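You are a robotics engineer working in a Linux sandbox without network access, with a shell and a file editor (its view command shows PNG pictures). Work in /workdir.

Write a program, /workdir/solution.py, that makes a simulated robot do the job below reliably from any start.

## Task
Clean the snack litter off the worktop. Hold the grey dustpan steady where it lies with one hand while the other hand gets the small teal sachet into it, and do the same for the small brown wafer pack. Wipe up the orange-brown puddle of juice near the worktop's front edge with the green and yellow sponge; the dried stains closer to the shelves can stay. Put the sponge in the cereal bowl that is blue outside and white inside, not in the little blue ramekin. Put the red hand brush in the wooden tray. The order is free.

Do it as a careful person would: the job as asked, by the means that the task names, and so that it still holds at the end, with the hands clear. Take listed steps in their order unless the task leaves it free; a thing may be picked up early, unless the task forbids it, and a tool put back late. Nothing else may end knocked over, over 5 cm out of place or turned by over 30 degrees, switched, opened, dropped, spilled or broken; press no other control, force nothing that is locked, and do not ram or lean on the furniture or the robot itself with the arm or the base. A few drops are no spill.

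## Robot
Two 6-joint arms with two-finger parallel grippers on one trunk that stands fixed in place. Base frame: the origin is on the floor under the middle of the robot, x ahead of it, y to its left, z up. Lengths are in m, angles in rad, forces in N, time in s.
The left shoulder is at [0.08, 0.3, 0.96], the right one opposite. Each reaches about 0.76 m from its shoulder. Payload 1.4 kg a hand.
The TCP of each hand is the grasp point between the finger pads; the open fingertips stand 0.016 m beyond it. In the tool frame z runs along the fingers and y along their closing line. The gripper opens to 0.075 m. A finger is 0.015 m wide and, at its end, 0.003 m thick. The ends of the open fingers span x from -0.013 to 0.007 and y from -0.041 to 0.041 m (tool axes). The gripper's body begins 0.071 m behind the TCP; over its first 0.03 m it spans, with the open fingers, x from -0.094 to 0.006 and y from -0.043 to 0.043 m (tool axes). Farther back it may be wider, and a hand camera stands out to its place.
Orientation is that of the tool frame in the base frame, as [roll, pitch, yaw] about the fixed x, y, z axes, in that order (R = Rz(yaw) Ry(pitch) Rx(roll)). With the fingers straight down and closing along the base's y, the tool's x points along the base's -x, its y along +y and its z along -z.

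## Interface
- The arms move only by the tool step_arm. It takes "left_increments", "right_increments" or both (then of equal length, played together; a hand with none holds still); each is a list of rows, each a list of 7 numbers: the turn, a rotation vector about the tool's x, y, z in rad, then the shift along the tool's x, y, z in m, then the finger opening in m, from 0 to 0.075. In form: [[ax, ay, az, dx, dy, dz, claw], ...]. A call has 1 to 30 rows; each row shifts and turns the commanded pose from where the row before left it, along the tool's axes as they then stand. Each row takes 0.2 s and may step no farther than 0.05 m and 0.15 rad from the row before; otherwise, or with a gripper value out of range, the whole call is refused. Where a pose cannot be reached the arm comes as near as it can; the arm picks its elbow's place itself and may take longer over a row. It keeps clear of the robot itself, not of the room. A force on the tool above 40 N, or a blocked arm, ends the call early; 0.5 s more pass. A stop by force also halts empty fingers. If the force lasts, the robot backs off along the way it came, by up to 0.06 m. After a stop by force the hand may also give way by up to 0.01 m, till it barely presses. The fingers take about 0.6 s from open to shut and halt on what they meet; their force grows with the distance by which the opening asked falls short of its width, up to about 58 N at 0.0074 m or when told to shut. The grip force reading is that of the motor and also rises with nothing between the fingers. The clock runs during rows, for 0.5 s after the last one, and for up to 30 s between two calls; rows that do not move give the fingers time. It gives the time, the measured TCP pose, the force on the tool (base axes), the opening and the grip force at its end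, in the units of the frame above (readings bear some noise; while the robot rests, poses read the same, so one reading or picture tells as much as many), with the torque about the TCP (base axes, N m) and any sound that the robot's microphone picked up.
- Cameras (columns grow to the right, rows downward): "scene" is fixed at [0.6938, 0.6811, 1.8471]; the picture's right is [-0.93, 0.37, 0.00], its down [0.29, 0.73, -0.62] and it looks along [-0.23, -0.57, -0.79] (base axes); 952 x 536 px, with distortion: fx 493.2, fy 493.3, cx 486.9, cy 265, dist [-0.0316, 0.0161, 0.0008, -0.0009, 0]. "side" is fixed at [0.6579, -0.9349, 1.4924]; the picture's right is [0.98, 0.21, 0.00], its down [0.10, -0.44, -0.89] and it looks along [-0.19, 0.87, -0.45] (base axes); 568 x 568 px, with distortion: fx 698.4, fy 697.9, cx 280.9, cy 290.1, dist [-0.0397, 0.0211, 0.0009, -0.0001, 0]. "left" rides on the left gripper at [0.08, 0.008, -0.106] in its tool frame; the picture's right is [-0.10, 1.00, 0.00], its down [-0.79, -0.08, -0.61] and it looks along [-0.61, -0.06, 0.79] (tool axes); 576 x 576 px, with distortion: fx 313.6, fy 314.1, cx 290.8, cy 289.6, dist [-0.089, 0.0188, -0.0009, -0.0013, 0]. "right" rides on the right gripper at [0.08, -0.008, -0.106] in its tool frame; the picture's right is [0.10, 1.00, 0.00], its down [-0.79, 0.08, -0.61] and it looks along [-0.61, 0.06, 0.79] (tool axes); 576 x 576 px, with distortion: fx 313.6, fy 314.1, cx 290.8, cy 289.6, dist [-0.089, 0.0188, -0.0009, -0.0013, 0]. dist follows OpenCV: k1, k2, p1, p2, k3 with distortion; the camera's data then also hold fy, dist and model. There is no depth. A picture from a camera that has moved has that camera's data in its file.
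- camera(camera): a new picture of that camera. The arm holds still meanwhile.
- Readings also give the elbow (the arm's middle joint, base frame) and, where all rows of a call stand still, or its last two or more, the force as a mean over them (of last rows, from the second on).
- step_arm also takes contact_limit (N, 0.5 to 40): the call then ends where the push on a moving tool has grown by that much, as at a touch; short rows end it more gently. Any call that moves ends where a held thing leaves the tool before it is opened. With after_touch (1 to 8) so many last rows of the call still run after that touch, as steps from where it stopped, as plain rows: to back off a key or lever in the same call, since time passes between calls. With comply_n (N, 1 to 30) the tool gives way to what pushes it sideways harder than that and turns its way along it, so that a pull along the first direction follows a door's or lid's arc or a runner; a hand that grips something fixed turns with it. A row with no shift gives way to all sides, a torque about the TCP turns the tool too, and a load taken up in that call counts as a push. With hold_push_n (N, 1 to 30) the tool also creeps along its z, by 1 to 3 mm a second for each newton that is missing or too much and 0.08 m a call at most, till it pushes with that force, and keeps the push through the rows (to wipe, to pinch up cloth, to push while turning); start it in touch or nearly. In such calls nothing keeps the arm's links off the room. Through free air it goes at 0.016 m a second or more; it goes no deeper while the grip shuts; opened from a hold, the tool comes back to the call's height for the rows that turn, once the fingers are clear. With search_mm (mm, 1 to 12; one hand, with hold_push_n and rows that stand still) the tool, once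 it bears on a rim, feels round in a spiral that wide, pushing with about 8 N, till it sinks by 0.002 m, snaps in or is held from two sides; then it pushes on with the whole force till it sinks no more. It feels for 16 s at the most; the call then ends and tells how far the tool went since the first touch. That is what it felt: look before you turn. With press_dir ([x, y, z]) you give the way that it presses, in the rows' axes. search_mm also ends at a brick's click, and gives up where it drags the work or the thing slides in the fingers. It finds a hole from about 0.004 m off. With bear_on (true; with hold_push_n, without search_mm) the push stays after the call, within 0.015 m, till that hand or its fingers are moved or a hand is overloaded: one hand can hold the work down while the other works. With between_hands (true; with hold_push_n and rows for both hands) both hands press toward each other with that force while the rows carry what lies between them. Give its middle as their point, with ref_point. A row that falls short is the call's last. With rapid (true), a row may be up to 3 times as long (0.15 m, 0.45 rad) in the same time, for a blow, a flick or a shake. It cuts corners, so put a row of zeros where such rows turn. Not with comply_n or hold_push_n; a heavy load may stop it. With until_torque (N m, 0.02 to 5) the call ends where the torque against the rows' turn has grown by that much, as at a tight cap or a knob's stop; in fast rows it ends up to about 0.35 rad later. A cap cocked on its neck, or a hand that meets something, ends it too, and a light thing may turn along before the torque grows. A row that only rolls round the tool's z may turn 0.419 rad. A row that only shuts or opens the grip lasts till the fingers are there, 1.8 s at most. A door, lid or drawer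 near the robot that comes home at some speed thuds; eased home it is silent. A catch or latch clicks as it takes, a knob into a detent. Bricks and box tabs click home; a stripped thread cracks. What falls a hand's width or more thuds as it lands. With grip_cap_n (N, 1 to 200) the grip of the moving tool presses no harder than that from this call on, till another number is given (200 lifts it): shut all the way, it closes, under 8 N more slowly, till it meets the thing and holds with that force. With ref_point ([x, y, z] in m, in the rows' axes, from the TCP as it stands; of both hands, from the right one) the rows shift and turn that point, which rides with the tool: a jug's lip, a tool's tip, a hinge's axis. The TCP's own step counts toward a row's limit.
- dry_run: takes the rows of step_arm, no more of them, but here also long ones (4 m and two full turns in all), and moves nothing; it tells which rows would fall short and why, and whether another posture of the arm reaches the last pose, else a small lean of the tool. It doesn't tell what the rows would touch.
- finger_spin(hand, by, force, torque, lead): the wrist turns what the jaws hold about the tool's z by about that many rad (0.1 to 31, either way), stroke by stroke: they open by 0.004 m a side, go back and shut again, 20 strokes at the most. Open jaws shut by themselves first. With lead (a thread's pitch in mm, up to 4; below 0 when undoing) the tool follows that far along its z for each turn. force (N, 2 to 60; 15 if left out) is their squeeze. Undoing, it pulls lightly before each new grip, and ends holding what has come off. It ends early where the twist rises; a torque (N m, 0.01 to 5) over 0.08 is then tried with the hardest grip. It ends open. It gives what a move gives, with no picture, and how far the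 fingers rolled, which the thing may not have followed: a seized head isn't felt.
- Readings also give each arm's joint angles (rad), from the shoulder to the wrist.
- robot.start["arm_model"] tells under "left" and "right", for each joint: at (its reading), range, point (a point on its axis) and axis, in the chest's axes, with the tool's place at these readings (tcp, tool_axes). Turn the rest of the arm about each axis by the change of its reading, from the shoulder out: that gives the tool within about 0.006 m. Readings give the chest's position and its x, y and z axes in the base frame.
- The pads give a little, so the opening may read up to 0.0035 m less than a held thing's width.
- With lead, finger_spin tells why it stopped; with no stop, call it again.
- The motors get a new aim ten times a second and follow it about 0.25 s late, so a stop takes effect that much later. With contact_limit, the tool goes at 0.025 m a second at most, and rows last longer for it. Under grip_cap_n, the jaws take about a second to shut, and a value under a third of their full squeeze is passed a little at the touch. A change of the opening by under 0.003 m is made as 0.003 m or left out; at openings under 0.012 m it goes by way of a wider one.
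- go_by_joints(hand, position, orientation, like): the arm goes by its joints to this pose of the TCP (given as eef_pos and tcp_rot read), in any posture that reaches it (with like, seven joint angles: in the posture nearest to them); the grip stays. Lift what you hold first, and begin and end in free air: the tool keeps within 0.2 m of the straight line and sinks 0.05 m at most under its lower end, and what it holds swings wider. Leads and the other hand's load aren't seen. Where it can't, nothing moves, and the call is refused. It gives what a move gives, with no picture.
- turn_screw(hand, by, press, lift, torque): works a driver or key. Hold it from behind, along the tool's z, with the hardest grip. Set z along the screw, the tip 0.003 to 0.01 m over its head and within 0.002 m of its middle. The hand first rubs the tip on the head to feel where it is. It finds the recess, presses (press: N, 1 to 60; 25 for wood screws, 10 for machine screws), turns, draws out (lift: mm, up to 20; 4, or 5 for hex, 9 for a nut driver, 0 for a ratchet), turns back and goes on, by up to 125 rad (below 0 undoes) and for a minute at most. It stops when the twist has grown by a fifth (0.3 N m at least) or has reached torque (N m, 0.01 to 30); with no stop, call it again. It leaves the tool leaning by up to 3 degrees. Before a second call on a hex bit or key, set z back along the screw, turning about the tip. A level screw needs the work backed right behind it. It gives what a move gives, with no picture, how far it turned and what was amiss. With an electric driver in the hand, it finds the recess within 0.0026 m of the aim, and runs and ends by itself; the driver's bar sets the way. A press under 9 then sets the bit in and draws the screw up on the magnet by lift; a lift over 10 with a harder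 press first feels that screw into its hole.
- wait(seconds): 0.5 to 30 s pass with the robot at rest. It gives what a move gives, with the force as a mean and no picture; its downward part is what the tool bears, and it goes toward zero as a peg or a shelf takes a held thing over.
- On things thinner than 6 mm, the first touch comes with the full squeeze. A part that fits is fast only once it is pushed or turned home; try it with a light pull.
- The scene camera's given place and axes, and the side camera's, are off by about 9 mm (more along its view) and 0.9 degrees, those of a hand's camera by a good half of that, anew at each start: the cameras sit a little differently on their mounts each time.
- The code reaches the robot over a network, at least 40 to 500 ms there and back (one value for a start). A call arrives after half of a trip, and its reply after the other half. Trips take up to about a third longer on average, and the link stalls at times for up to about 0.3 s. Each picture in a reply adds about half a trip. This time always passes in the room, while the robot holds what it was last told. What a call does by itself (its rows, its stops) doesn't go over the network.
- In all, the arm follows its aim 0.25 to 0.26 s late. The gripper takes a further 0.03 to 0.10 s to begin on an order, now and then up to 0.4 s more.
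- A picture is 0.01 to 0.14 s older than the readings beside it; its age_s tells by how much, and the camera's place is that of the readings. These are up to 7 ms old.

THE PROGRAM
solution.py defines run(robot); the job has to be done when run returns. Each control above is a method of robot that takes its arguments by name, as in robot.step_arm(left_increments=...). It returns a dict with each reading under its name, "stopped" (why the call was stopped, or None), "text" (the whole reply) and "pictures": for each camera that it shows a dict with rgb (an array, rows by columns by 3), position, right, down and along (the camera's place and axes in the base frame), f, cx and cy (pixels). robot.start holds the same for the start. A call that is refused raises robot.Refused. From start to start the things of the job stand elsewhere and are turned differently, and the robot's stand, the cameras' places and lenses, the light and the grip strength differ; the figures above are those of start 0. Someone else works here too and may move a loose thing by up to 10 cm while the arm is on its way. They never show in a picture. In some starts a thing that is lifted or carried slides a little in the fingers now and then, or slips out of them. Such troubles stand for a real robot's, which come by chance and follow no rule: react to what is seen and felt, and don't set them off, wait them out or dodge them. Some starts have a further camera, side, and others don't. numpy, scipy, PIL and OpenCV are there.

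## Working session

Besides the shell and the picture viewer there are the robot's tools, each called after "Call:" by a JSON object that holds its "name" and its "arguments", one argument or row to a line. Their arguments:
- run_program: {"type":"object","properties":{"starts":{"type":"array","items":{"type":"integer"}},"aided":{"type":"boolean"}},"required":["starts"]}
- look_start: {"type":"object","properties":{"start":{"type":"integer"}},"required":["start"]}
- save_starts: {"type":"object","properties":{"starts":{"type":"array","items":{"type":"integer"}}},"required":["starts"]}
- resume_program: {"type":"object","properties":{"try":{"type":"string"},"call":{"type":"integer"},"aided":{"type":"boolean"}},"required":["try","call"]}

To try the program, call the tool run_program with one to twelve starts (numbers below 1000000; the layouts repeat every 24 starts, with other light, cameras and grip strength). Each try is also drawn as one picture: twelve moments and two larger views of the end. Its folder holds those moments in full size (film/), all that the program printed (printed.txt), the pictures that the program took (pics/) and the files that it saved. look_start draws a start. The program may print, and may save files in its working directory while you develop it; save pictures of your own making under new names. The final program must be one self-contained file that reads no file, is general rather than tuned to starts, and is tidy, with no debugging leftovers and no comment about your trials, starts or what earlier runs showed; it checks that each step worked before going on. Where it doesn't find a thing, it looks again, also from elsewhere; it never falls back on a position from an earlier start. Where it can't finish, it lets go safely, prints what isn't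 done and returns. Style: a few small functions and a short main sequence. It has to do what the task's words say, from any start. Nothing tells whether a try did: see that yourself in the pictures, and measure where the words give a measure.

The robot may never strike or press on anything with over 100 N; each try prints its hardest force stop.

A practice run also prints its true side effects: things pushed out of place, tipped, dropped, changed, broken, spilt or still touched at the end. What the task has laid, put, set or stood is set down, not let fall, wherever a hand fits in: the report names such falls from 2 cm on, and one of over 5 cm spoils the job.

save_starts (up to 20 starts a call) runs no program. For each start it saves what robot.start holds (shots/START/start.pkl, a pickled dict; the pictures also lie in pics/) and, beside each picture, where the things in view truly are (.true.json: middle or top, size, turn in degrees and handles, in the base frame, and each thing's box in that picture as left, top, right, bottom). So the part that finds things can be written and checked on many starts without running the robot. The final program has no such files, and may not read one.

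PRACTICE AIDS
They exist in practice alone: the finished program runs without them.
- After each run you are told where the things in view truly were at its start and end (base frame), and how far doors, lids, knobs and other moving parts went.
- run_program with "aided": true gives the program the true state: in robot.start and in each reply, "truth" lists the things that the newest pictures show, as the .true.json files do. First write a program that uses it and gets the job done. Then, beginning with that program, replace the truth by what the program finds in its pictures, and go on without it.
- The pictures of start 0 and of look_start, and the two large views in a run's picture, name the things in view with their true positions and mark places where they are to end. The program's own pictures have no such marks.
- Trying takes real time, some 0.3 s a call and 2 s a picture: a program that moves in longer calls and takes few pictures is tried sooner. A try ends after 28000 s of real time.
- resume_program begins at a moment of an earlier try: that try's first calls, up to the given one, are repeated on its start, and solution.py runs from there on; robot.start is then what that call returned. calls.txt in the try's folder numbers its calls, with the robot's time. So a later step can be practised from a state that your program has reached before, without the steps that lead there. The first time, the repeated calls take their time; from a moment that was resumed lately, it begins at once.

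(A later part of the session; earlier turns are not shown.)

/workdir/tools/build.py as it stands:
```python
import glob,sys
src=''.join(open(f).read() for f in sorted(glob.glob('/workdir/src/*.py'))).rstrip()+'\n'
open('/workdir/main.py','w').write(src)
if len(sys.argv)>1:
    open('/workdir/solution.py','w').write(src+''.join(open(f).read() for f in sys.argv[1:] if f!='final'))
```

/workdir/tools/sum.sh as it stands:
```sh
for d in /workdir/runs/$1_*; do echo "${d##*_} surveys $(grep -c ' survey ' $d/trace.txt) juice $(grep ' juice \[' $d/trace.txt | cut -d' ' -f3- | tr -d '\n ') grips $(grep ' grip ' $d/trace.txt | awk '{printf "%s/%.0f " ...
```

```bash
cd /workdir; python3 tools/build.py final; for s in 42 37; do echo == $s; grep -v "look\|juice\|Starting\|see dustpan\|grip r\| r p[0-9]" runs/029_start$s/trace.txt | sed 's/ tray.*stpan/pan/; s/brush.*ponge\[[^]]*\]//' | cut -c1-120 | tail -n +6; done; ls runs/029_start42/o*achet* | xargs -n1 basename | tr '\n' ' '
```

```text
== 42
67 see teal sachet  [530, 187, 913] d [-2, -2] y1 q0.58/0.64 
72 down [530, 187, 48] l p41 h58 l-10 err [0, 0, 0] aim [1, 2, -1] e1.11 F [2.0, -3.0, 3.0]
73 grip l (4,) 2 32.0
   DROP 76 teal sachet [532, 140, 1044]
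  FAIL 76 do_chore test drop
108 survey pan[537, 39]  achet[539, 155]LY  pack[689, 188] [927]
  LOST 122 teal sachet -0.30
152 survey pan[537, 39]  achet[538, 152]LY  pack[690, 187] [940]
166 see wafer pack  [692, 186, 927] d [2, -2] y-7 q0.34/0.39 
171 down [692, 186, 74] l p55 h-15 l0 err [-1, 0, -4] aim [1, 5, 7] e0.96 F [2.0, -1.0, 0.0]
172 grip l (4,) 2 32.6
   DROP 175 wafer pack [687, 185, 1056]
  FAIL 175 do_chore test drop
207 survey pan[537, 39]  achet[538, 152]LY  pack[687, 188] [933]
221 see wafer pack  [692, 186, 927] d [5, -3] y4 q0.23/0.29 
226 down [692, 186, 74] l p55 h-11 l0 err [0, 0, 1] aim [1, 2, 9] e0.99 F [9.0, -1.0, 0.0]
227 grip l (4,) 2 3.0
233 down [542, 1, 81] l p56 h-71 l-0 err [-1, 1, -1] aim [0, 0, 6] e1.24 F [6.0, -2.0, 2.0]
240 see wafer pack  [542, -4, 930] d [-1, -5] y-5 q0.23/0.27 
240 done wafer pack t 533.8
247 see sponge  [520, 403, 896] d [0, 0] y0 q0.90/0.90 
253 down [520, 403, 23] l p40 h83 l0 err [0, 1, 1] aim [0, 4, 2] e1.21 F [5.0, -1.0, 1.0]
254 grip l (12,) 40 7.2
261 down [443, 283, 24] l p40 h38 l-0 err [2, 0, 1] aim [-1, 1, -7] e2.03 F [-0.0, -1.0, 3.0]
268 see cereal bowl  [678, 352, 914] d [3, 4] y1 q0.58/0.70 
273 down [677, 352, 56] l p50 h-7 l-0 err [0, -1, 0] aim [0, 3, 9] e1.03 F [12.0, 1.0, 1.0]
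280 see sponge  [689, 350, 918] d [11, -1] y179 q0.36/0.51 
280 done sponge t 616.9
294 see teal sachet  [535, 145, 892] d [-3, -7] y16 q-0.18/-0.17 LY
298 see teal sachet  [535, 147, 892] d [-1, 2] y2 q-0.19/-0.17 LY
  LOST 302 teal sachet -0.19
332 survey pan[547, 46]  achet[541, 160]LY  pack[541, 3] []
  LOST 346 teal sachet -0.31
376 survey pan[547, 46]  achet[541, 159]LY  pack[540, 2] []
  Not done: the teal sachet into the dustpan
== 37
66 see teal sachet  [586, 144, 913] d [-3, 0] y2 q0.28/0.35 
71 down [586, 144, 48] l p60 h-3 l0 err [0, -1, 0] aim [0, 1, -8] e1.78 F [0.0, 1.0, 2.0]
72 grip l (4,) 2 29.0
   DROP 75 teal sachet [575, 88, 1059]
  FAIL 75 do_chore test drop
107 survey pan[529, -47]  achet[580, 86]  pack[722, 203] [848]
121 see teal sachet  [582, 84, 913] d [2, -2] y-49 q0.21/0.38 
127 down [582, 84, 48] l p40 h-6 l0 err [1, 0, 1] aim [3, 1, 2] e1.15 F [4.0, -2.0, 1.0]
128 grip l (4,) 5 5.7
134 down [544, -47, 55] l p40 h-51 l-0 err [1, 0, -1] aim [1, -3, 7] e0.73 F [10.0, -6.0, 2.0]
141 see teal sachet  [550, -40, 916] d [6, 6] y1 q-0.06/0.30 
141 done teal sachet t 319.5
145 see wafer pack  [725, 202, 927] d [3, -1] y-5 q0.20/0.24 
151 down [725, 202, 74] l p65 h13 l0 err [0, 0, 2] aim [1, 1, 7] e0.93 F [7.0, -1.0, 0.0]
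152 grip l (4,) 3 4.7
   DROP 155 wafer pack [621, 46, 1052]
  FAIL 155 do_chore test drop
187 survey pan[529, -47]  achet[550, -44]  pack[628, 48] [866]
201 see wafer pack  [626, 47, 930] d [-2, -2] y-1 q0.26/0.33 
207 down [626, 47, 77] l p50 h-6 l0 err [0, -1, 1] aim [0, -2, 9] e0.92 F [7.0, -3.0, 1.0]
208 grip l (4,) 2 6.5
  STOP 209 stopped in row 4 (left hand): the held thing left the tool; the commanded pose is now the measured one
  FAIL 209 do_chore the left arm was stopped (stopped in row 4 (left hand): the held thing left the tool; the commanded 
241 survey pan[529, -47]  achet[549, -44]  pack[643, 105]LY [861]
245 see sponge  [455, 367, 896] d [0, 0] y-0 q0.91/0.92 
250 down [455, 367, 23] l p30 h-84 l0 err [0, 0, 0] aim [-1, 2, -6] e1.40 F [0.0, -1.0, 1.0]
251 grip l (12,) 42 7.1
258 down [445, 186, 23] l p30 h-69 l0 err [0, 0, 1] aim [0, 0, -5] e1.77 F [-0.0, 0.0, 3.0]
268 down [435, 194, 23] l p30 h-69 l0 err [0, 0, 1] aim [-1, 1, -4] e1.80 F [1.0, 0.0, 2.0]
277 down [417, 245, 23] l p30 h-84 l0 err [1, 0, 1] aim [1, 3, -4] e1.78 F [5.0, 2.0, 3.0]
283 see cereal bowl  [605, 292, 914] d [2, -1] y0 q0.70/0.74 
288 down [605, 292, 48] l p30 h-9 l0 err [0, 0, 0] aim [3, 1, 8] e0.91 F [11.0, 1.0, 3.0]
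295 see sponge  [610, 291, 918] d [5, -1] y2 q0.66/0.72 
295 done sponge t 679.7
309 see wafer pack  [642, 105, 892] d [-1, 0] y-1 q0.24/0.24 LY
314 down [639, 108, 16] l p50 h-42 l0 err [-1, 1, 0] aim [1, 1, 3] e1.18 F [6.0, -1.0, 1.0]
315 grip l (4,) 6 2.6
322 down [590, 1, 22] l p50 h-71 l0 err [1, -2, 1] aim [2, -2, 8] e0.81 F [9.0, -3.0, 1.0]
329 see wafer pack  [585, -10, 895] d [-7, -5] y-11 q0.14/0.20 LY
329 done wafer pack t 746.8
359 survey pan[529, -47]  achet[548, -44]  pack[584, -10]LY []
o067_0achet.jpg o067_1achet.jpg o122_0achet.jpg o122_1achet.jpg o294_0achet.jpg o294_1achet.jpg o298_0achet.jpg o298_1achet.jpg o302_0achet.jpg o302_1achet.jpg o346_0achet.jpg o346_1achet.jpg 
```

```bash
cd /workdir && ls && wc -l src/* solution.py
```

```text
main.py
part1.py
part2.py
pics
runs
shots
solution.py
src
src_012
src_014
src_019
src_022
src_023
src_026
start0
tools
view
   57 src/a_base.py
  151 src/b_arm.py
  141 src/c_cam.py
  201 src/d_things.py
  100 src/e_scene.py
  128 src/f_plan.py
  142 src/g_job.py
  920 solution.py
 1840 total
```

```bash
cd /workdir && cat src/a_base.py src/b_*.py
```

```text
"""Clears snack litter, a spill, a sponge and a hand brush from a worktop with two arms.

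The hands survey the worktop with their cameras and calibrate themselves on its pattern. Things are found by fitting
their outlines to the pictures; grasps are chosen for reach and clearance; every step is checked and tried again.
"""
import collections
import contextlib
import itertools

import cv2
import numpy as np
from scipy.optimize import least_squares, minimize
from scipy.spatial import cKDTree
from scipy.spatial.transform import Rotation as Rot

TOP = 0.88
OPEN = 0.075
ROUNDS, TRIES = 12, 4
FAINTEST = -0.17  # the poorest fit of an outline that counts as seeing the thing
DROPS = 20  # so many 2 mm cells of juice are only a few drops
UP = np.array([0.0, 0.0, 1.0])
JOINTS = [0, 1, 3, 4, 5, 6]
FINGERTIPS = np.array([[0.006, -0.039, 0.015], [0.006, 0.039, 0.015]])
# x, y, z, heading, pitch and roll of the poses from which each hand views the worktop
SURVEY = {
    "left": [(0.33, 0.50, 1.15, 20, 36, 0), (0.33, 0.30, 1.15, 0, 36, 0), (0.37, 0.10, 1.13, -15, 38, 0),
             (0.54, 0.22, 1.07, -5, 38, 0), (0.45, 0.28, 1.05, 0, 22, 45), (0.43, 0.36, 1.05, 0, 20, -45)],
    "right": [(0.30, -0.38, 1.15, 0, 30, 0), (0.33, -0.18, 1.15, 10, 36, 0), (0.38, 0.0, 1.10, 20, 38, 0),
              (0.42, -0.06, 1.06, 20, 30, -45), (0.44, 0.0, 1.06, 30, 36, 45), (0.54, -0.10, 1.07, 25, 44, 0)],
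}

Grasp = collections.namedtuple("Grasp", "pos rot opening")


class Failure(Exception):
    """A step of the job cannot be done."""


def turn(vec):
    return Rot.from_rotvec(vec).as_matrix()


def facing(heading, pitch, roll=0.0):
    """Tool axes with the fingers pitched from straight down toward the heading."""
    return Rot.from_euler("ZYZ", np.stack(np.broadcast_arrays(heading, np.pi - pitch, roll), -1)).as_matrix()


def combinations(*choices):
    """One array for each list of choices; together they run through every combination."""
    return np.transpose(list(itertools.product(*choices)))


def grid(x, y, step, height=TOP):
    xs, ys = np.meshgrid(np.arange(*x, step), np.arange(*y, step), indexing="ij")
    return np.dstack([xs, ys, np.full_like(xs, height)])


# ---------------------------------------------------------------- arms

def hand_points(opening):
    """Points on the fingers, the gripper's body, the camera and the wrist, in tool axes."""
    fingers = [(x, side * y, 0.016 - 0.076 * share) for share in np.linspace(0, 1, 9) for side in (-1, 1)
               for x in np.linspace(0.007, -0.013 - 0.077 * share, 2 + int(5 * share))
               for y in (opening / 2, opening / 2 + 0.003 + 0.027 * share)]
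    body = itertools.product(np.linspace(-0.094, 0.006, 5), np.linspace(-0.045, 0.045, 5), (-0.071, -0.1))
    camera = [(x, y, z) for x, z in ((0.03, -0.1), (0.055, -0.1), (0.075, -0.1), (0.091, -0.096), (0.106, -0.117))
              for y in np.linspace(-0.022, 0.022, 9)]
    wrist = itertools.product((-0.11, -0.045, -0.01), (-0.035, 0.035), (-0.15, -0.2, -0.25))
    return np.array([*fingers, *body, *camera, *wrist])


class Arm:
    """One arm: its calibrated kinematics and its moves. It keeps track of the joints last aimed at."""

    def __init__(self, robot, side):
        self.robot, self.side, self.reply = robot, side, robot.start
        model, picture = robot.start["arm_model"][side], robot.start["pictures"][side]
        chest = np.array(robot.start["chest position"])
        self.home, limits, self.axes, points = (np.array(model[k])[JOINTS] for k in ("at", "range", "axis", "point"))
        self.low, self.high = limits[:, 0] + [0, 0, 0.25, 0.02, 0.05, 0.05], limits[:, 1] - 0.02
        self.points, self.tcp = points + chest, model["tcp"] + chest
        self.tool = Rot.from_matrix(np.transpose(model["tool_axes"])).as_matrix()
        lens = np.transpose([picture[k] for k in ("right", "down", "along")])
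        self.mount = self.tool.T @ (picture["position"] - self.tcp), Rot.from_matrix(self.tool.T @ lens).as_matrix()
        self.errors, self.mask, self.white = np.zeros(12), None, None
        self.aim, self.claw = self.joints, OPEN
        self.grasp, self.load = None, None

    @property
    def joints(self):
        return np.array(self.reply[self.side + "_joint angles"])[JOINTS]

    @property
    def opening(self):
        return self.reply[self.side + "_opening"]

    def chain(self, q):
        """For rows of joint angles: the tool's places and axes, and the joints' places and axes."""
        q = np.atleast_2d(q)
        rot, shift, points, axes = np.tile(np.eye(3), (len(q), 1, 1)), np.zeros((len(q), 3)), [], []
        for point, axis, angle in zip(self.points, self.axes, (q - self.home).T):
            points.append(rot @ point + shift)
            axes.append(rot @ axis)
            rot = rot @ turn(np.outer(angle, axis))
            shift = points[-1] - rot @ point
        return rot @ self.tcp + shift, rot @ self.tool, np.stack(points, 1), np.stack(axes, 1)

    def links(self, q):
        """For rows of joint angles: points along the elbow, the forearm and wrist, and the hand, with their radii."""
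        pos, rot, points, _ = self.chain(q + self.errors[:6])
        rods = points[:, 1:-1, None] + np.linspace(0, 1, 7)[:, None] * np.diff(points[:, 1:, None], axis=1)
        return ((np.hstack([rods[:, 0], rods[:, 1, :3]]), 0.09), (rods[:, 1:].reshape(len(pos), -1, 3), 0.045),
                (pos[:, None] + hand_points(OPEN)[::3] @ rot.transpose(0, 2, 1), 0.012))

    def pose(self, q=None):
        pos, rot, *_ = self.chain((self.joints if q is None else q) + self.errors[:6])
        return pos[0], rot[0]

    def camera(self, q):
        pos, rot, *_ = self.chain(q + self.errors[:6])
        return pos + rot @ (self.mount[0] + self.errors[6:9]), rot @ turn(self.errors[9:]) @ self.mount[1]

    def solve(self, pos, rot):
        """Joint angles for tool poses, and by how much each falls short."""
        pos, rot = np.reshape(pos, (-1, 3)), np.reshape(rot, (-1, 3, 3))
        q = np.tile([0, 0.5, 1.1, 1.0, 1.57, 0], (len(pos), 1))
        for _ in range(25):
            at, held, points, axes = self.chain(q + self.errors[:6])
            slope = np.dstack([np.cross(axes, at[:, None] - points), 0.2 * axes])
            miss = np.c_[pos - at, 0.2 * Rot.from_matrix(rot @ held.transpose(0, 2, 1)).as_rotvec()]
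            damping = np.multiply.outer(1e-5 + 0.2 * np.linalg.norm(miss, axis=1), np.eye(6))
            for _ in range(2):
                step = np.linalg.solve(slope @ slope.transpose(0, 2, 1) + damping, slope @ miss[..., None])[..., 0]
                slope[((q <= self.low) & (step < 0)) | ((q >= self.high) & (step > 0))] = 0
            q = np.clip(q + step, self.low, self.high)
        return q, np.linalg.norm(miss, axis=1)

    def steps(self, path):
        """Turns and shifts along the tool's axes that lead from the present aim through a path of joint angles."""
        pos, rot, *_ = self.chain(np.vstack([self.aim, path]))
        return (Rot.from_matrix(rot[:-1].transpose(0, 2, 1) @ rot[1:]).as_rotvec(),
                np.einsum("nji,nj->ni", rot[:-1], np.diff(pos, axis=0)))

    def play(self, path, claws=None, **options):
        rows = np.c_[(*self.steps(path), np.full(len(path), self.claw) if claws is None else claws)].tolist()
        for first in range(0, len(rows), 30):
            self.reply = self.robot.step_arm(**{self.side + "_increments": rows[first:first + 30]}, **options)
            trouble = self.reply["stopped"] or next((v for k, v in self.reply.items() if "out of reach" in k), None)
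            if trouble:
                self.aim, self.load = self.joints, None if "left the tool" in trouble else self.load
                raise Failure(f"the {self.side} arm was stopped ({trouble})")
        self.aim = path[-1]

    def move(self, *poses, pace=0.035):
        """Goes through tool poses (place, axes) in straight lines, easing into each."""
        here, held = self.pose(self.aim)
        share, path = np.linspace(0, 1, 41)[1:, None], [self.aim]
        for pos, rot in poses:
            swing = Rot.from_matrix(held.T @ rot).as_rotvec()
            path.extend(self.solve(here + share * (pos - here), held @ turn(share * swing))[0])
            here, held = pos, rot
        turns, shifts = (np.linalg.norm(part, axis=1) for part in self.steps(path))
        rows = np.cumsum(np.maximum(turns / 0.12, shifts / pace))
        marks = np.concatenate([a + (b - a) * (1 - np.cos(np.linspace(0, np.pi, int(1.6 * (b - a)) + 2)[1:])) / 2
                                for a, b in zip(rows[::40], rows[40::40])])
        self.play(np.transpose([np.interp(marks, rows, angles) for angles in np.transpose(path)]))

    def shift(self, by, pace=0.035):
        pos, rot = self.pose(self.aim)
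        self.move((pos + by, rot), pace=pace)

    def travel(self, pos, rot, height=TOP + 0.17):
        """Goes to a pose by way of a safe height."""
        here, held = self.pose(self.aim)
        rise = [(np.r_[here[:2], height], held)] if here[2] < height - 0.005 else []
        sink = [(np.r_[pos[:2], height], rot)] if pos[2] < height - 0.005 else []
        self.move(*rise, *sink, (pos, rot))

    def descend(self, pos, rot):
        """Comes down to a pose in ever smaller steps, each making up for the sag and friction seen after the last."""
        lag, axes = np.zeros(3), rot
        for step, height in enumerate((0.045, 0.025, 0.01, 0, 0)):
            self.move((pos + lag + height * UP, axes), pace=0.01 if step else 0.025)
            (aim, wanted), (at, held) = self.pose(self.aim), self.pose()
            if at[2] > max(pos[2] + height + 0.025, aim[2] + 0.02):
                raise Failure(f"the {self.side} hand is held up on its way down")
            if not height and at[2] < pos[2] + 0.0015:
                return
            lag, axes = aim - at if height else np.r_[lag[:2], aim[2] - at[2]], axes if step else wanted @ held.T @ rot

    def grip(self, force):
        self.claw = 0.0
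        self.play(np.tile(self.aim, (6, 1)), grip_cap_n=force)

    def release(self):
        """Opens the fingers slowly and draws them up."""
        if self.grasp:
            self.claw, self.grasp, self.load = self.grasp.opening, None, None
            self.play(np.tile(self.aim, (10, 1)), np.linspace(np.clip(self.opening, 0.012, self.claw), self.claw, 10))
            self.shift(0.04 * UP, pace=0.015)

    def back_off(self):
        self.shift([-0.03, 0.1 * self.points[0, 1], 0.02])

    def park(self):
        self.travel(np.array([0.3, 1.35 * self.points[0, 1], TOP + 0.22]), facing(0, 0.45))
```

```bash
cd /workdir && cat src/c_cam.py src/d_things.py
```

```text
# ---------------------------------------------------------------- cameras

class View:
    """A picture from a hand's camera and the place from which it was taken."""

    def __init__(self, arm):
        picture = arm.robot.camera(camera=arm.side)["pictures"][arm.side]
        self.arm, self.joints, self.rgb = arm, arm.joints, picture["rgb"]
        self.focal = np.array([picture["f"], picture.get("fy", picture["f"])])
        self.centre, self.dist = np.array([picture["cx"], picture["cy"]]), picture.get("dist", np.zeros(5))
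        self.hidden, self.votes = arm.mask, {}
        self.place()
        if arm.load:
            pos, rot = arm.pose()
            self.hidden = self.hidden | self.cover(pos + arm.load.points @ rot.T, 20)

    def place(self, play=0.0):
        (self.pos,), (self.rot,) = self.arm.camera(self.joints + play)

    def project(self, points):
        local = (points - self.pos) @ self.rot
        flat = local[..., :2] / np.maximum(local[..., 2:], 0.3 * np.linalg.norm(local, axis=-1, keepdims=True))
        square, (k1, k2, p1, p2, _) = (flat ** 2).sum(-1, keepdims=True), self.dist
        bent = flat * (1 + k1 * square + k2 * square ** 2 + 2 * (flat @ [p2, p1])[..., None]) + square * [p2, p1]
        return bent * self.focal + self.centre

    def rays(self, pixels):
        """Directions of pixels in the camera's axes."""
        bent = (np.reshape(pixels, (-1, 1, 2)) - self.centre) / self.focal
        flat = cv2.undistortPoints(bent, np.eye(3), np.asarray(self.dist, float))[:, 0]
        return np.c_[flat, np.ones(len(flat))]

    def sample(self, image, points):
        return cv2.remap(image, self.project(points).astype(np.float32), None, cv2.INTER_LINEAR)

    def cover(self, points, border):
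        """The mask of the pixels within and just around the outline of some points."""
        hull = cv2.convexHull(np.int32(self.project(points)))
        mask = cv2.fillConvexPoly(np.zeros(self.rgb.shape[:2], np.uint8), hull, 1)
        return cv2.dilate(mask, np.ones((2 * border + 1,) * 2)) > 0

    def tones(self):
        """Per pixel: log(R/G), log(B/G) and log(G)."""
        red, green, blue = cv2.split(np.log(cv2.GaussianBlur(np.float32(self.rgb), (0, 0), 0.8) + 8))
        return np.dstack([red - green, blue - green, green])


def find_hand(views):
    """The hand is what stays dark in every picture; returns its mask and the pixels of both fingertips."""
    light = cv2.GaussianBlur(np.max([v.rgb.mean(2) for v in views], 0), (0, 0), 0.7)
    dark = cv2.morphologyEx(np.uint8(light < 0.6 * np.median(light[:200])), cv2.MORPH_OPEN, np.ones((2, 2)))
    labels = cv2.connectedComponents(dark)[1]
    rows, cols = np.nonzero(labels == np.bincount(labels[dark > 0]).argmax())
    mask = cv2.fillConvexPoly(np.zeros_like(dark), cv2.convexHull(np.int32(np.c_[cols, rows])), 1)
    halves = [cols < views[0].centre[0], cols >= views[0].centre[0]]
    tips = [half & (rows <= rows[half].min() + 1) for half in halves]
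    return (cv2.dilate(mask, np.ones((9, 9))) > 0,
            np.array([[cols[tip].mean(), rows[tip].min() - 0.5] for tip in tips]))


def worktop_tint(views):
    """log(R/G) and log(B/G) of the bare worktop, which serves as a camera's white."""
    plan = grid((0.4, 0.8), (-0.15, 0.6), 0.01)
    tints = np.vstack([v.sample(v.tones(), plan)[v.sample(np.uint8(~v.hidden), plan) > 0, :2] for v in views])
    return np.median(tints[tints[:, 0] - tints[:, 1] < 0.35], 0)


def speckles(view):
    """Features of the worktop's pattern, found on a top view: their places, camera rays and descriptors."""
    plan = grid((0.3, 0.85), view.pos[1] + np.array([-0.45, 0.45]), 0.001)
    grey = cv2.cvtColor(cv2.blur(view.rgb, (5, 5)), cv2.COLOR_RGB2HSV)[..., 1] < 90
    usable = view.sample(np.uint8(grey & ~view.hidden), plan)
    keys, codes = cv2.SIFT_create(3000, contrastThreshold=0.01).detectAndCompute(
        view.sample(cv2.cvtColor(view.rgb, cv2.COLOR_RGB2GRAY), plan), cv2.erode(usable, np.ones((9, 9))))
    places = plan[0, 0] + 0.001 * np.array([[k.pt[1], k.pt[0], 0] for k in keys]).reshape(-1, 3)
    return places[:, :2], (places - view.pos) @ view.rot, codes


def pair_up(first, second):
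    """Camera rays of the speckles that two views share."""
    if min(len(first[0]), len(second[0])) < 12:
        return []
    found = cv2.BFMatcher().knnMatch(first[2], second[2], k=2)
    i, j = np.array([(a.queryIdx, a.trainIdx) for a, b in found if a.distance < 0.8 * b.distance], int).reshape(-1, 2).T
    near = np.linalg.norm(first[0][i] - second[0][j], axis=1) < 0.12
    i, j = i[near], j[near]
    if len(i) < 12:
        return []
    flat = cv2.findHomography(first[0][i], second[0][j], cv2.RANSAC, 0.0015)[1].ravel() > 0
    return list(zip(first[1][i[flat]], second[1][j[flat]]))[::flat.sum() // 80 + 1] if flat.sum() >= 12 else []


def shared_speckles(views):
    """For each speckle that two views share: the numbers of the views and its ray in each."""
    marks = [speckles(v) for v in views]
    pairs = [(i, j, *rays) for i, j in itertools.combinations(range(len(views)), 2)
             for rays in pair_up(marks[i], marks[j])]
    if len(pairs) < 200:
        raise Failure("the worktop's pattern is not seen well enough to calibrate the hands")
    return map(np.array, zip(*pairs))


def set_up_camera(arm, views):
    """Learns what the hand hides from its camera and the camera's white; returns the rays of the fingertips."""
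    arm.mask, tips = find_hand(views)
    for view in views:
        view.hidden = arm.mask
    arm.white = worktop_tint(views)
    return views[0].rays(tips)


def calibrate(arms, views):
    """Fits joint offsets and camera mounts so that all views agree on the worktop; returns its front edge."""
    own = [[v for v in views if v.arm is arm] for arm in arms]
    tips = [set_up_camera(arm, seen) for arm, seen in zip(arms, own)]
    i, j, first, second = shared_speckles(views)
    spread = np.array([0.005, 0.008, 0.015, 0.04, 0.04, 0.04, 0.005, 0.005, 0.008, 0.008, 0.008, 0.008])

    def on_worktop(pos, rot):
        rays = np.einsum("nij,nj->ni", rot[i], first)
        return pos[i] + rays * (TOP - pos[i, 2:]) / rays[:, 2:]

    def misfit(x):
        play, cameras, at_tips = 0.002 * x[24:].reshape(-1, 6), [], []
        for arm, errors, seen, tip in zip(arms, spread * x[:24].reshape(2, 12), own, tips):
            arm.errors = errors
            cameras.append(arm.camera(np.array([v.joints + play[views.index(v)] for v in seen])))
            local = (FINGERTIPS - arm.mount[0] - errors[6:9]) @ turn(errors[9:]) @ arm.mount[1]
            at_tips.append(local / local[:, 2:] - tip)
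        pos, rot = map(np.concatenate, zip(*cameras))
        local = np.einsum("nji,nj->ni", rot[j], on_worktop(pos, rot) - pos[j])
        apart = local[:, :2] / local[:, 2:] - second[:, :2] / second[:, 2:]
        return np.r_[np.arcsinh(apart / 0.002).ravel(), np.ravel(at_tips) / 0.002, x]

    best = least_squares(misfit, np.zeros(24 + 6 * len(views)), max_nfev=30, ftol=1e-4).x
    misfit(best)
    for view, play in zip(views, 0.002 * best[24:].reshape(-1, 6)):
        view.place(play)
    return np.percentile(on_worktop(np.array([v.pos for v in views]), np.array([v.rot for v in views]))[:, 0], 0.5)


# ---------------------------------------------------------------- things

# hue range (degrees) and chroma range in the plane of log(R/G) and log(B/G), with the worktop as white
COLOURS = {"red": (-20, 12, 0.6, 9), "brown": (-75, -15, 0.3, 9), "juice": (-70, -40, 0.1, 0.7),
           "wood": (-85, -50, 0.25, 9), "sponge": (-160, -75, 0.2, 9), "teal": (150, 205, 0.06, 9),
           "blue": (75, 120, 0.1, 0.4), "cobalt": (115, 150, 0.4, 9), "grey": (90, 175, 0.018, 0.1),
           "dark": (0, 360, 0, 0.2)}


def slab(*sections):
    """Top and bottom outline of a body given by sections (x, half width, bottom, top) in mm."""
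    x, half, low, high = np.transpose(sections) / 1000
    return [np.c_[np.r_[x, x[::-1]], np.r_[half, -half[::-1]], np.r_[z, z[::-1]]] for z in (high, low)]


def ovals(*levels):
    """Outlines of a round body given by levels (half length, half width, height) in mm."""
    angle = np.linspace(0, 2 * np.pi, 16, endpoint=False)
    return [np.c_[a * np.cos(angle), b * np.sin(angle), np.full(16, z)] / 1000 for a, b, z in levels]


class Shape:
    """A thing's form: convex parts with their colours, the ways it can lie, and how it is viewed, gripped or filled.

    upright, lying: its grips, each a point, the axis that the fingers close along, their opening and a cost.
    squeeze: the grip force. sag: how far its weight pulls the hand down.
    pitch, slant: the hand's best pitch for gripping it and for viewing it.
    hollow: its middle, its half size and the height of its floor. spots: where things are put in it, and a cost.
    Lengths are given in mm and angles in degrees.
    """

    def __init__(self, name, parts, rolls=(0,), upright=(), lying=(), squeeze=0, sag=0, pitch=30, slant=33,
                 hollow=(), spots=()):
        points = np.vstack([np.linspace(a, b, int(np.linalg.norm(b - a) / 0.006) + 1, endpoint=False)
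                            for _, rings in parts for ring in rings for a, b in zip(ring, np.roll(ring, 1, 0))])
        middle = (points.min(0) + points.max(0)) / 2
        self.name, self.size, self.points, self.squeeze = name, np.ptp(points, axis=0), points - middle, squeeze
        self.parts = [(colour, [ring - middle for ring in rings]) for colour, rings in parts]
        self.colour, self.core = next((colour, np.vstack(rings).mean(0)) for colour, rings in self.parts if colour)
        self.grips = [[(np.divide(point, 1000) - middle, axis, gap / 1000, cost) for point, axis, gap, cost in grips]
                      for grips in (upright, lying)]
        self.pitch, self.slant = np.radians([pitch, slant])
        self.sag, self.hollow = sag / 1000, np.divide(hollow, 1000)
        self.spots = [(np.array([x, y, 0]) / 1000, cost) for x, y, cost in spots]
        self.poses = [Rot.from_euler("xz", [roll, yaw], degrees=True).as_matrix()
                      for roll in rolls for yaw in range(0, 360, 30)]


def pinches(high, low):
    """Grips on a standing pouch: best high up, on its faces and from a wide opening."""
    return [((0, 0, z), axis, gap, cost) for z, axis, gap, cost in
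            ((high, 1, 56, 0), (high, 1, 42, 1.5), (low, 1, 56, 2.5), (low, 1, 42, 4), (low, 0, 62, 7))]


def plucks(*places):
    """Grips on a lying pouch, best at the first place: across its edges, or from on top, gathering a fold."""
    return [((0, 0, z), axis, gap, 2 * rank + cost) for rank, z in enumerate(places)
            for axis, gap, cost in ((0, 60, 0), (0, 46, 1.5), (2, 40, 3), (2, 26, 5))]


TRAY = Shape("wooden tray",
             [("wood", slab((-230, 155, 0, 41), (230, 155, 0, 41)))] +
             [("wood", slab((x - 5, 78, 0, 62), (x + 5, 78, 0, 62))) for x in (-225, 225)],
             hollow=(0, 0, 215, 140, 10),
             spots=[(x, y, np.hypot(x, y) / 60) for x in (-40, 0, 40) for y in (-40, 0, 40)])
PAN = Shape("dustpan",
            [("grey", slab((-49, 121, 0, 46), (13, 121, 0, 41), (130, 121, 0, 4))),
             ("grey", slab((-171, 7, 50, 62), (-150, 13, 46, 64), (-49, 10, 30, 46))),
             ("dark", slab((135, 121, 0, 3), (170, 121, 0, 1)))],
            upright=[((-130, 0, 51), 1, 60, 0), ((-90, 0, 45), 1, 60, 1)] +
                    [((x, y, 32), 1, 50, 2) for x in (-15, 10) for y in (-120, 120)],
            squeeze=15, pitch=65, hollow=(28, 0, 77, 118, 3),
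            spots=[(x, y, abs(x) / 20 + (y > 60)) for x in (-5, 15, 40, 65) for y in (-45, 0, 40, 75)])
BRUSH = Shape("hand brush",
              [(None, slab((-35, 17, 0, 40), (142, 14, 0, 40))),
               ("red", slab((-33, 17, 44, 60), (90, 17, 44, 60), (140, 12, 44, 58))),
               ("red", slab((-142, 6, 62, 74), (-125, 11, 58, 78), (5, 11, 50, 64)))],
              rolls=(0, 90, -90), squeeze=60, sag=20, upright=[((25, 0, 50), 1, 62, 0), ((-12, 0, 52), 1, 58, 3)],
              lying=[((15, 0, 30), 2, 75, 0), ((-45, 0, 60), 2, 50, 4),
                     ((-45, 0, 60), 2, 36, 6), ((-80, 0, 63), 2, 36, 8)])
BOWL = Shape("cereal bowl",
             [(None, ovals((75, 75, 68), (68, 68, 42), (53, 53, 18), (32, 32, 0))),
              ("blue", ovals((73, 73, 66), (66, 66, 42), (59, 59, 30))), (None, ovals((73, 73, 68)))],
             slant=58, hollow=(0, 0, 60, 60, 22), spots=[(0, 0, 0)])
RAMEKIN = Shape("ramekin", [("cobalt", ovals((44, 44, 46), (42, 42, 0))), (None, ovals((44, 44, 46)))])
SPONGE = Shape("sponge", [("sponge", slab((-46, 28, 0, 31), (-42, 31, 0, 31), (42, 31, 0, 31), (46, 28, 0, 31)))],
               rolls=(0, 90), upright=[((0, 0, 23), 1, 75, 0)], lying=[((0, 0, 16), 2, 65, 0)], squeeze=12)
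SACHET = Shape("teal sachet", [(None, ovals((15, 8, 30), (14, 9, 0))), ("teal", ovals((16, 1, 66), (15, 8, 30)))],
               rolls=(0, 90), upright=pinches(48, 32), lying=plucks(28, 40, 16), squeeze=4, slant=42)
WAFER = Shape("wafer pack", [("brown", ovals((18, 1, 94), (17, 11, 45), (15, 12, 0)))],
              rolls=(0, 90), upright=pinches(74, 58), lying=plucks(42, 64, 20), squeeze=4, slant=42)
# each shape with the stretch of the worktop (y) on which it is looked for
SHAPES = {TRAY: (-0.7, 0.0), PAN: (-0.3, 0.3), BRUSH: (-0.7, 0.25), BOWL: (0.0, 0.7), RAMEKIN: (0.0, 0.9),
          SPONGE: (0.0, 0.75), SACHET: (-0.3, 0.5), WAFER: (-0.3, 0.5)}


def smoothness(light):
    """Per pixel: up to 1 where a picture is much smoother than the speckled worktop, else below 0."""
    grain = cv2.medianBlur(cv2.blur(np.abs(light - cv2.GaussianBlur(light, (0, 0), 2.4)), (3, 3)), 5)
    return 3 - 7 * grain / np.median(grain[:240])


def evidence(view, colour):
    """Per pixel: up to 1 where it shows the colour, below 0 where it does not, and 0 where it is hidden."""
    if colour not in view.votes:
        tones, (first, last, least, most) = view.tones(), COLOURS[colour]
        a, b = cv2.split(cv2.blur(np.float32(tones[..., :2] - view.arm.white), (3, 3) if colour == "grey" else (1, 1)))
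        chroma, shade = np.hypot(a, b), np.median(tones[:240, :, 2]) - tones[..., 2]
        fits = ((np.degrees(np.arctan2(b, a)) - first) % 360 < last - first) & (chroma < most)
        strength = np.where(fits, 2 * (chroma / least - 1) if least else 5 * (shade - 0.45), -1)
        if colour == "grey":
            strength = np.maximum(strength, np.where((chroma < 0.2) & (shade > 0.1), smoothness(tones[..., 2]), -1))
        lowest = np.where(~fits & (chroma > 0.25), -0.2, -0.4)
        view.votes[colour] = np.float32(np.clip(strength, lowest, 1) * ~view.hidden)
    return view.votes[colour]


class Thing:
    """A shape at a place."""

    def __init__(self, shape, pos, rot):
        self.shape, self.pos, self.rot = shape, pos, rot

    def world(self, points):
        return points @ self.rot.T + self.pos

    @property
    def points(self):
        return self.world(self.shape.points)

    @property
    def flat(self):
        return np.ptp(self.points[:, 2]) < 0.028

    def resting(self, floor):
        """The same thing, raised or lowered onto a floor."""
        return Thing(self.shape, self.pos + (floor - self.points[:, 2].min()) * UP, self.rot)

    def holds(self, point):
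        off_middle = (point - self.pos) @ self.rot[:, :2] - self.shape.hollow[:2]
        return (np.abs(off_middle) < self.shape.hollow[2:4]).all()

    def outline(self, view, border=6):
        """The picture's window around the thing, and in it each pixel's part (counted from 1)."""
        parts = [view.project(self.world(np.vstack(rings))) for _, rings in self.shape.parts]
        span = np.vstack(parts)
        low, high = np.clip([span.min(0) - border, span.max(0) + border], 0, view.rgb.shape[1::-1]).astype(int)
        labels = np.zeros((high - low)[::-1], np.uint8)
        for label, part in enumerate(parts if labels.size else [], 1):
            cv2.fillConvexPoly(labels, cv2.convexHull(np.int32(16 * (part - low))), label, shift=4)
        return np.s_[low[1]:high[1], low[0]:high[0]], labels

    def match(self, view):
        """The votes for the thing's colours within its outline, less those just outside, and the pixels in view."""
        window, labels = self.outline(view)
        if not labels.size:
            return np.zeros(2)
        votes = np.concatenate([evidence(view, colour)[window][labels == label]
                                for label, (colour, _) in enumerate(self.shape.parts, 1) if colour])
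        around = evidence(view, self.shape.colour)[window][cv2.dilate(labels, np.ones((11, 11))) > 255 * (labels > 0)]
        return np.array([votes.sum() - 0.5 * around[around > 0].sum(), np.count_nonzero(votes)])

    def quality(self, views):
        """The mean vote over the views; lower where little of the thing is in view."""
        score, area = sum(self.match(v) * (np.linalg.norm(self.pos - v.pos) / v.focal[0]) ** 2 for v in views)
        doubt = 0.06 * len(views) * np.sort(self.shape.size)[1:].prod()
        return (score - 0.4 * doubt) / (area + doubt)


def refine(thing, views, drag=0.0):
    """Shifts and turns a thing on its support until its outline fits the views best; drag is the cost of a metre."""
    lever = thing.shape.size.max() / 2
    weights = np.array([np.linalg.norm(thing.pos - v.pos) ** 2 for v in views])
    weights /= 1 + weights @ [thing.match(v)[1] for v in views]

    def moved(x):
        return Thing(thing.shape, thing.pos + [x[0], x[1], 0], turn(x[2] / lever * UP) @ thing.rot)

    def misfit(x):
        return drag * np.linalg.norm(x) - weights @ [moved(x).match(v)[0] for v in views]

    options = {"initial_simplex": np.r_[np.zeros((1, 3)), 0.25 * lever * np.eye(3)], "xatol": 3e-4, "fatol": 1}
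    return moved(minimize(misfit, np.zeros(3), method="Nelder-Mead", options=options).x)


def search(shape, views, plan, floor):
    """The best fits of a shape within a grid of places; floor(shape, point) tells the height of its support."""
    votes = sum(v.sample(np.maximum(evidence(v, shape.colour), 0), plan + share * shape.size[2] * UP)
                for v in views for share in (0.2, 0.5, 0.8))
    votes = cv2.GaussianBlur(votes, (0, 0), shape.size[:2].mean() / 0.02)
    peaks = np.flatnonzero((votes == cv2.dilate(votes, np.ones((9, 9)))) & (votes > 0.2 * votes.max()))
    spots = plan.reshape(-1, 3)[peaks[np.argsort(-votes.ravel()[peaks])[:5]]]
    seeds = [Thing(shape, spot - rot @ shape.core, rot).resting(floor(shape, spot))
             for spot in spots for rot in shape.poses]
    best = {}
    for seed in sorted(seeds, key=lambda seed: -seed.quality(views)):
        best.setdefault((*np.round(seed.pos, 2), *np.round(np.abs(seed.rot[0]), 1)), seed)
    fits = [refine(seed, views) for seed in list(best.values())[:5]]
    return [fit for fit in fits if ((plan[0, 0] < fit.pos) & (fit.pos < plan[-1, -1]))[:2].all()]
```

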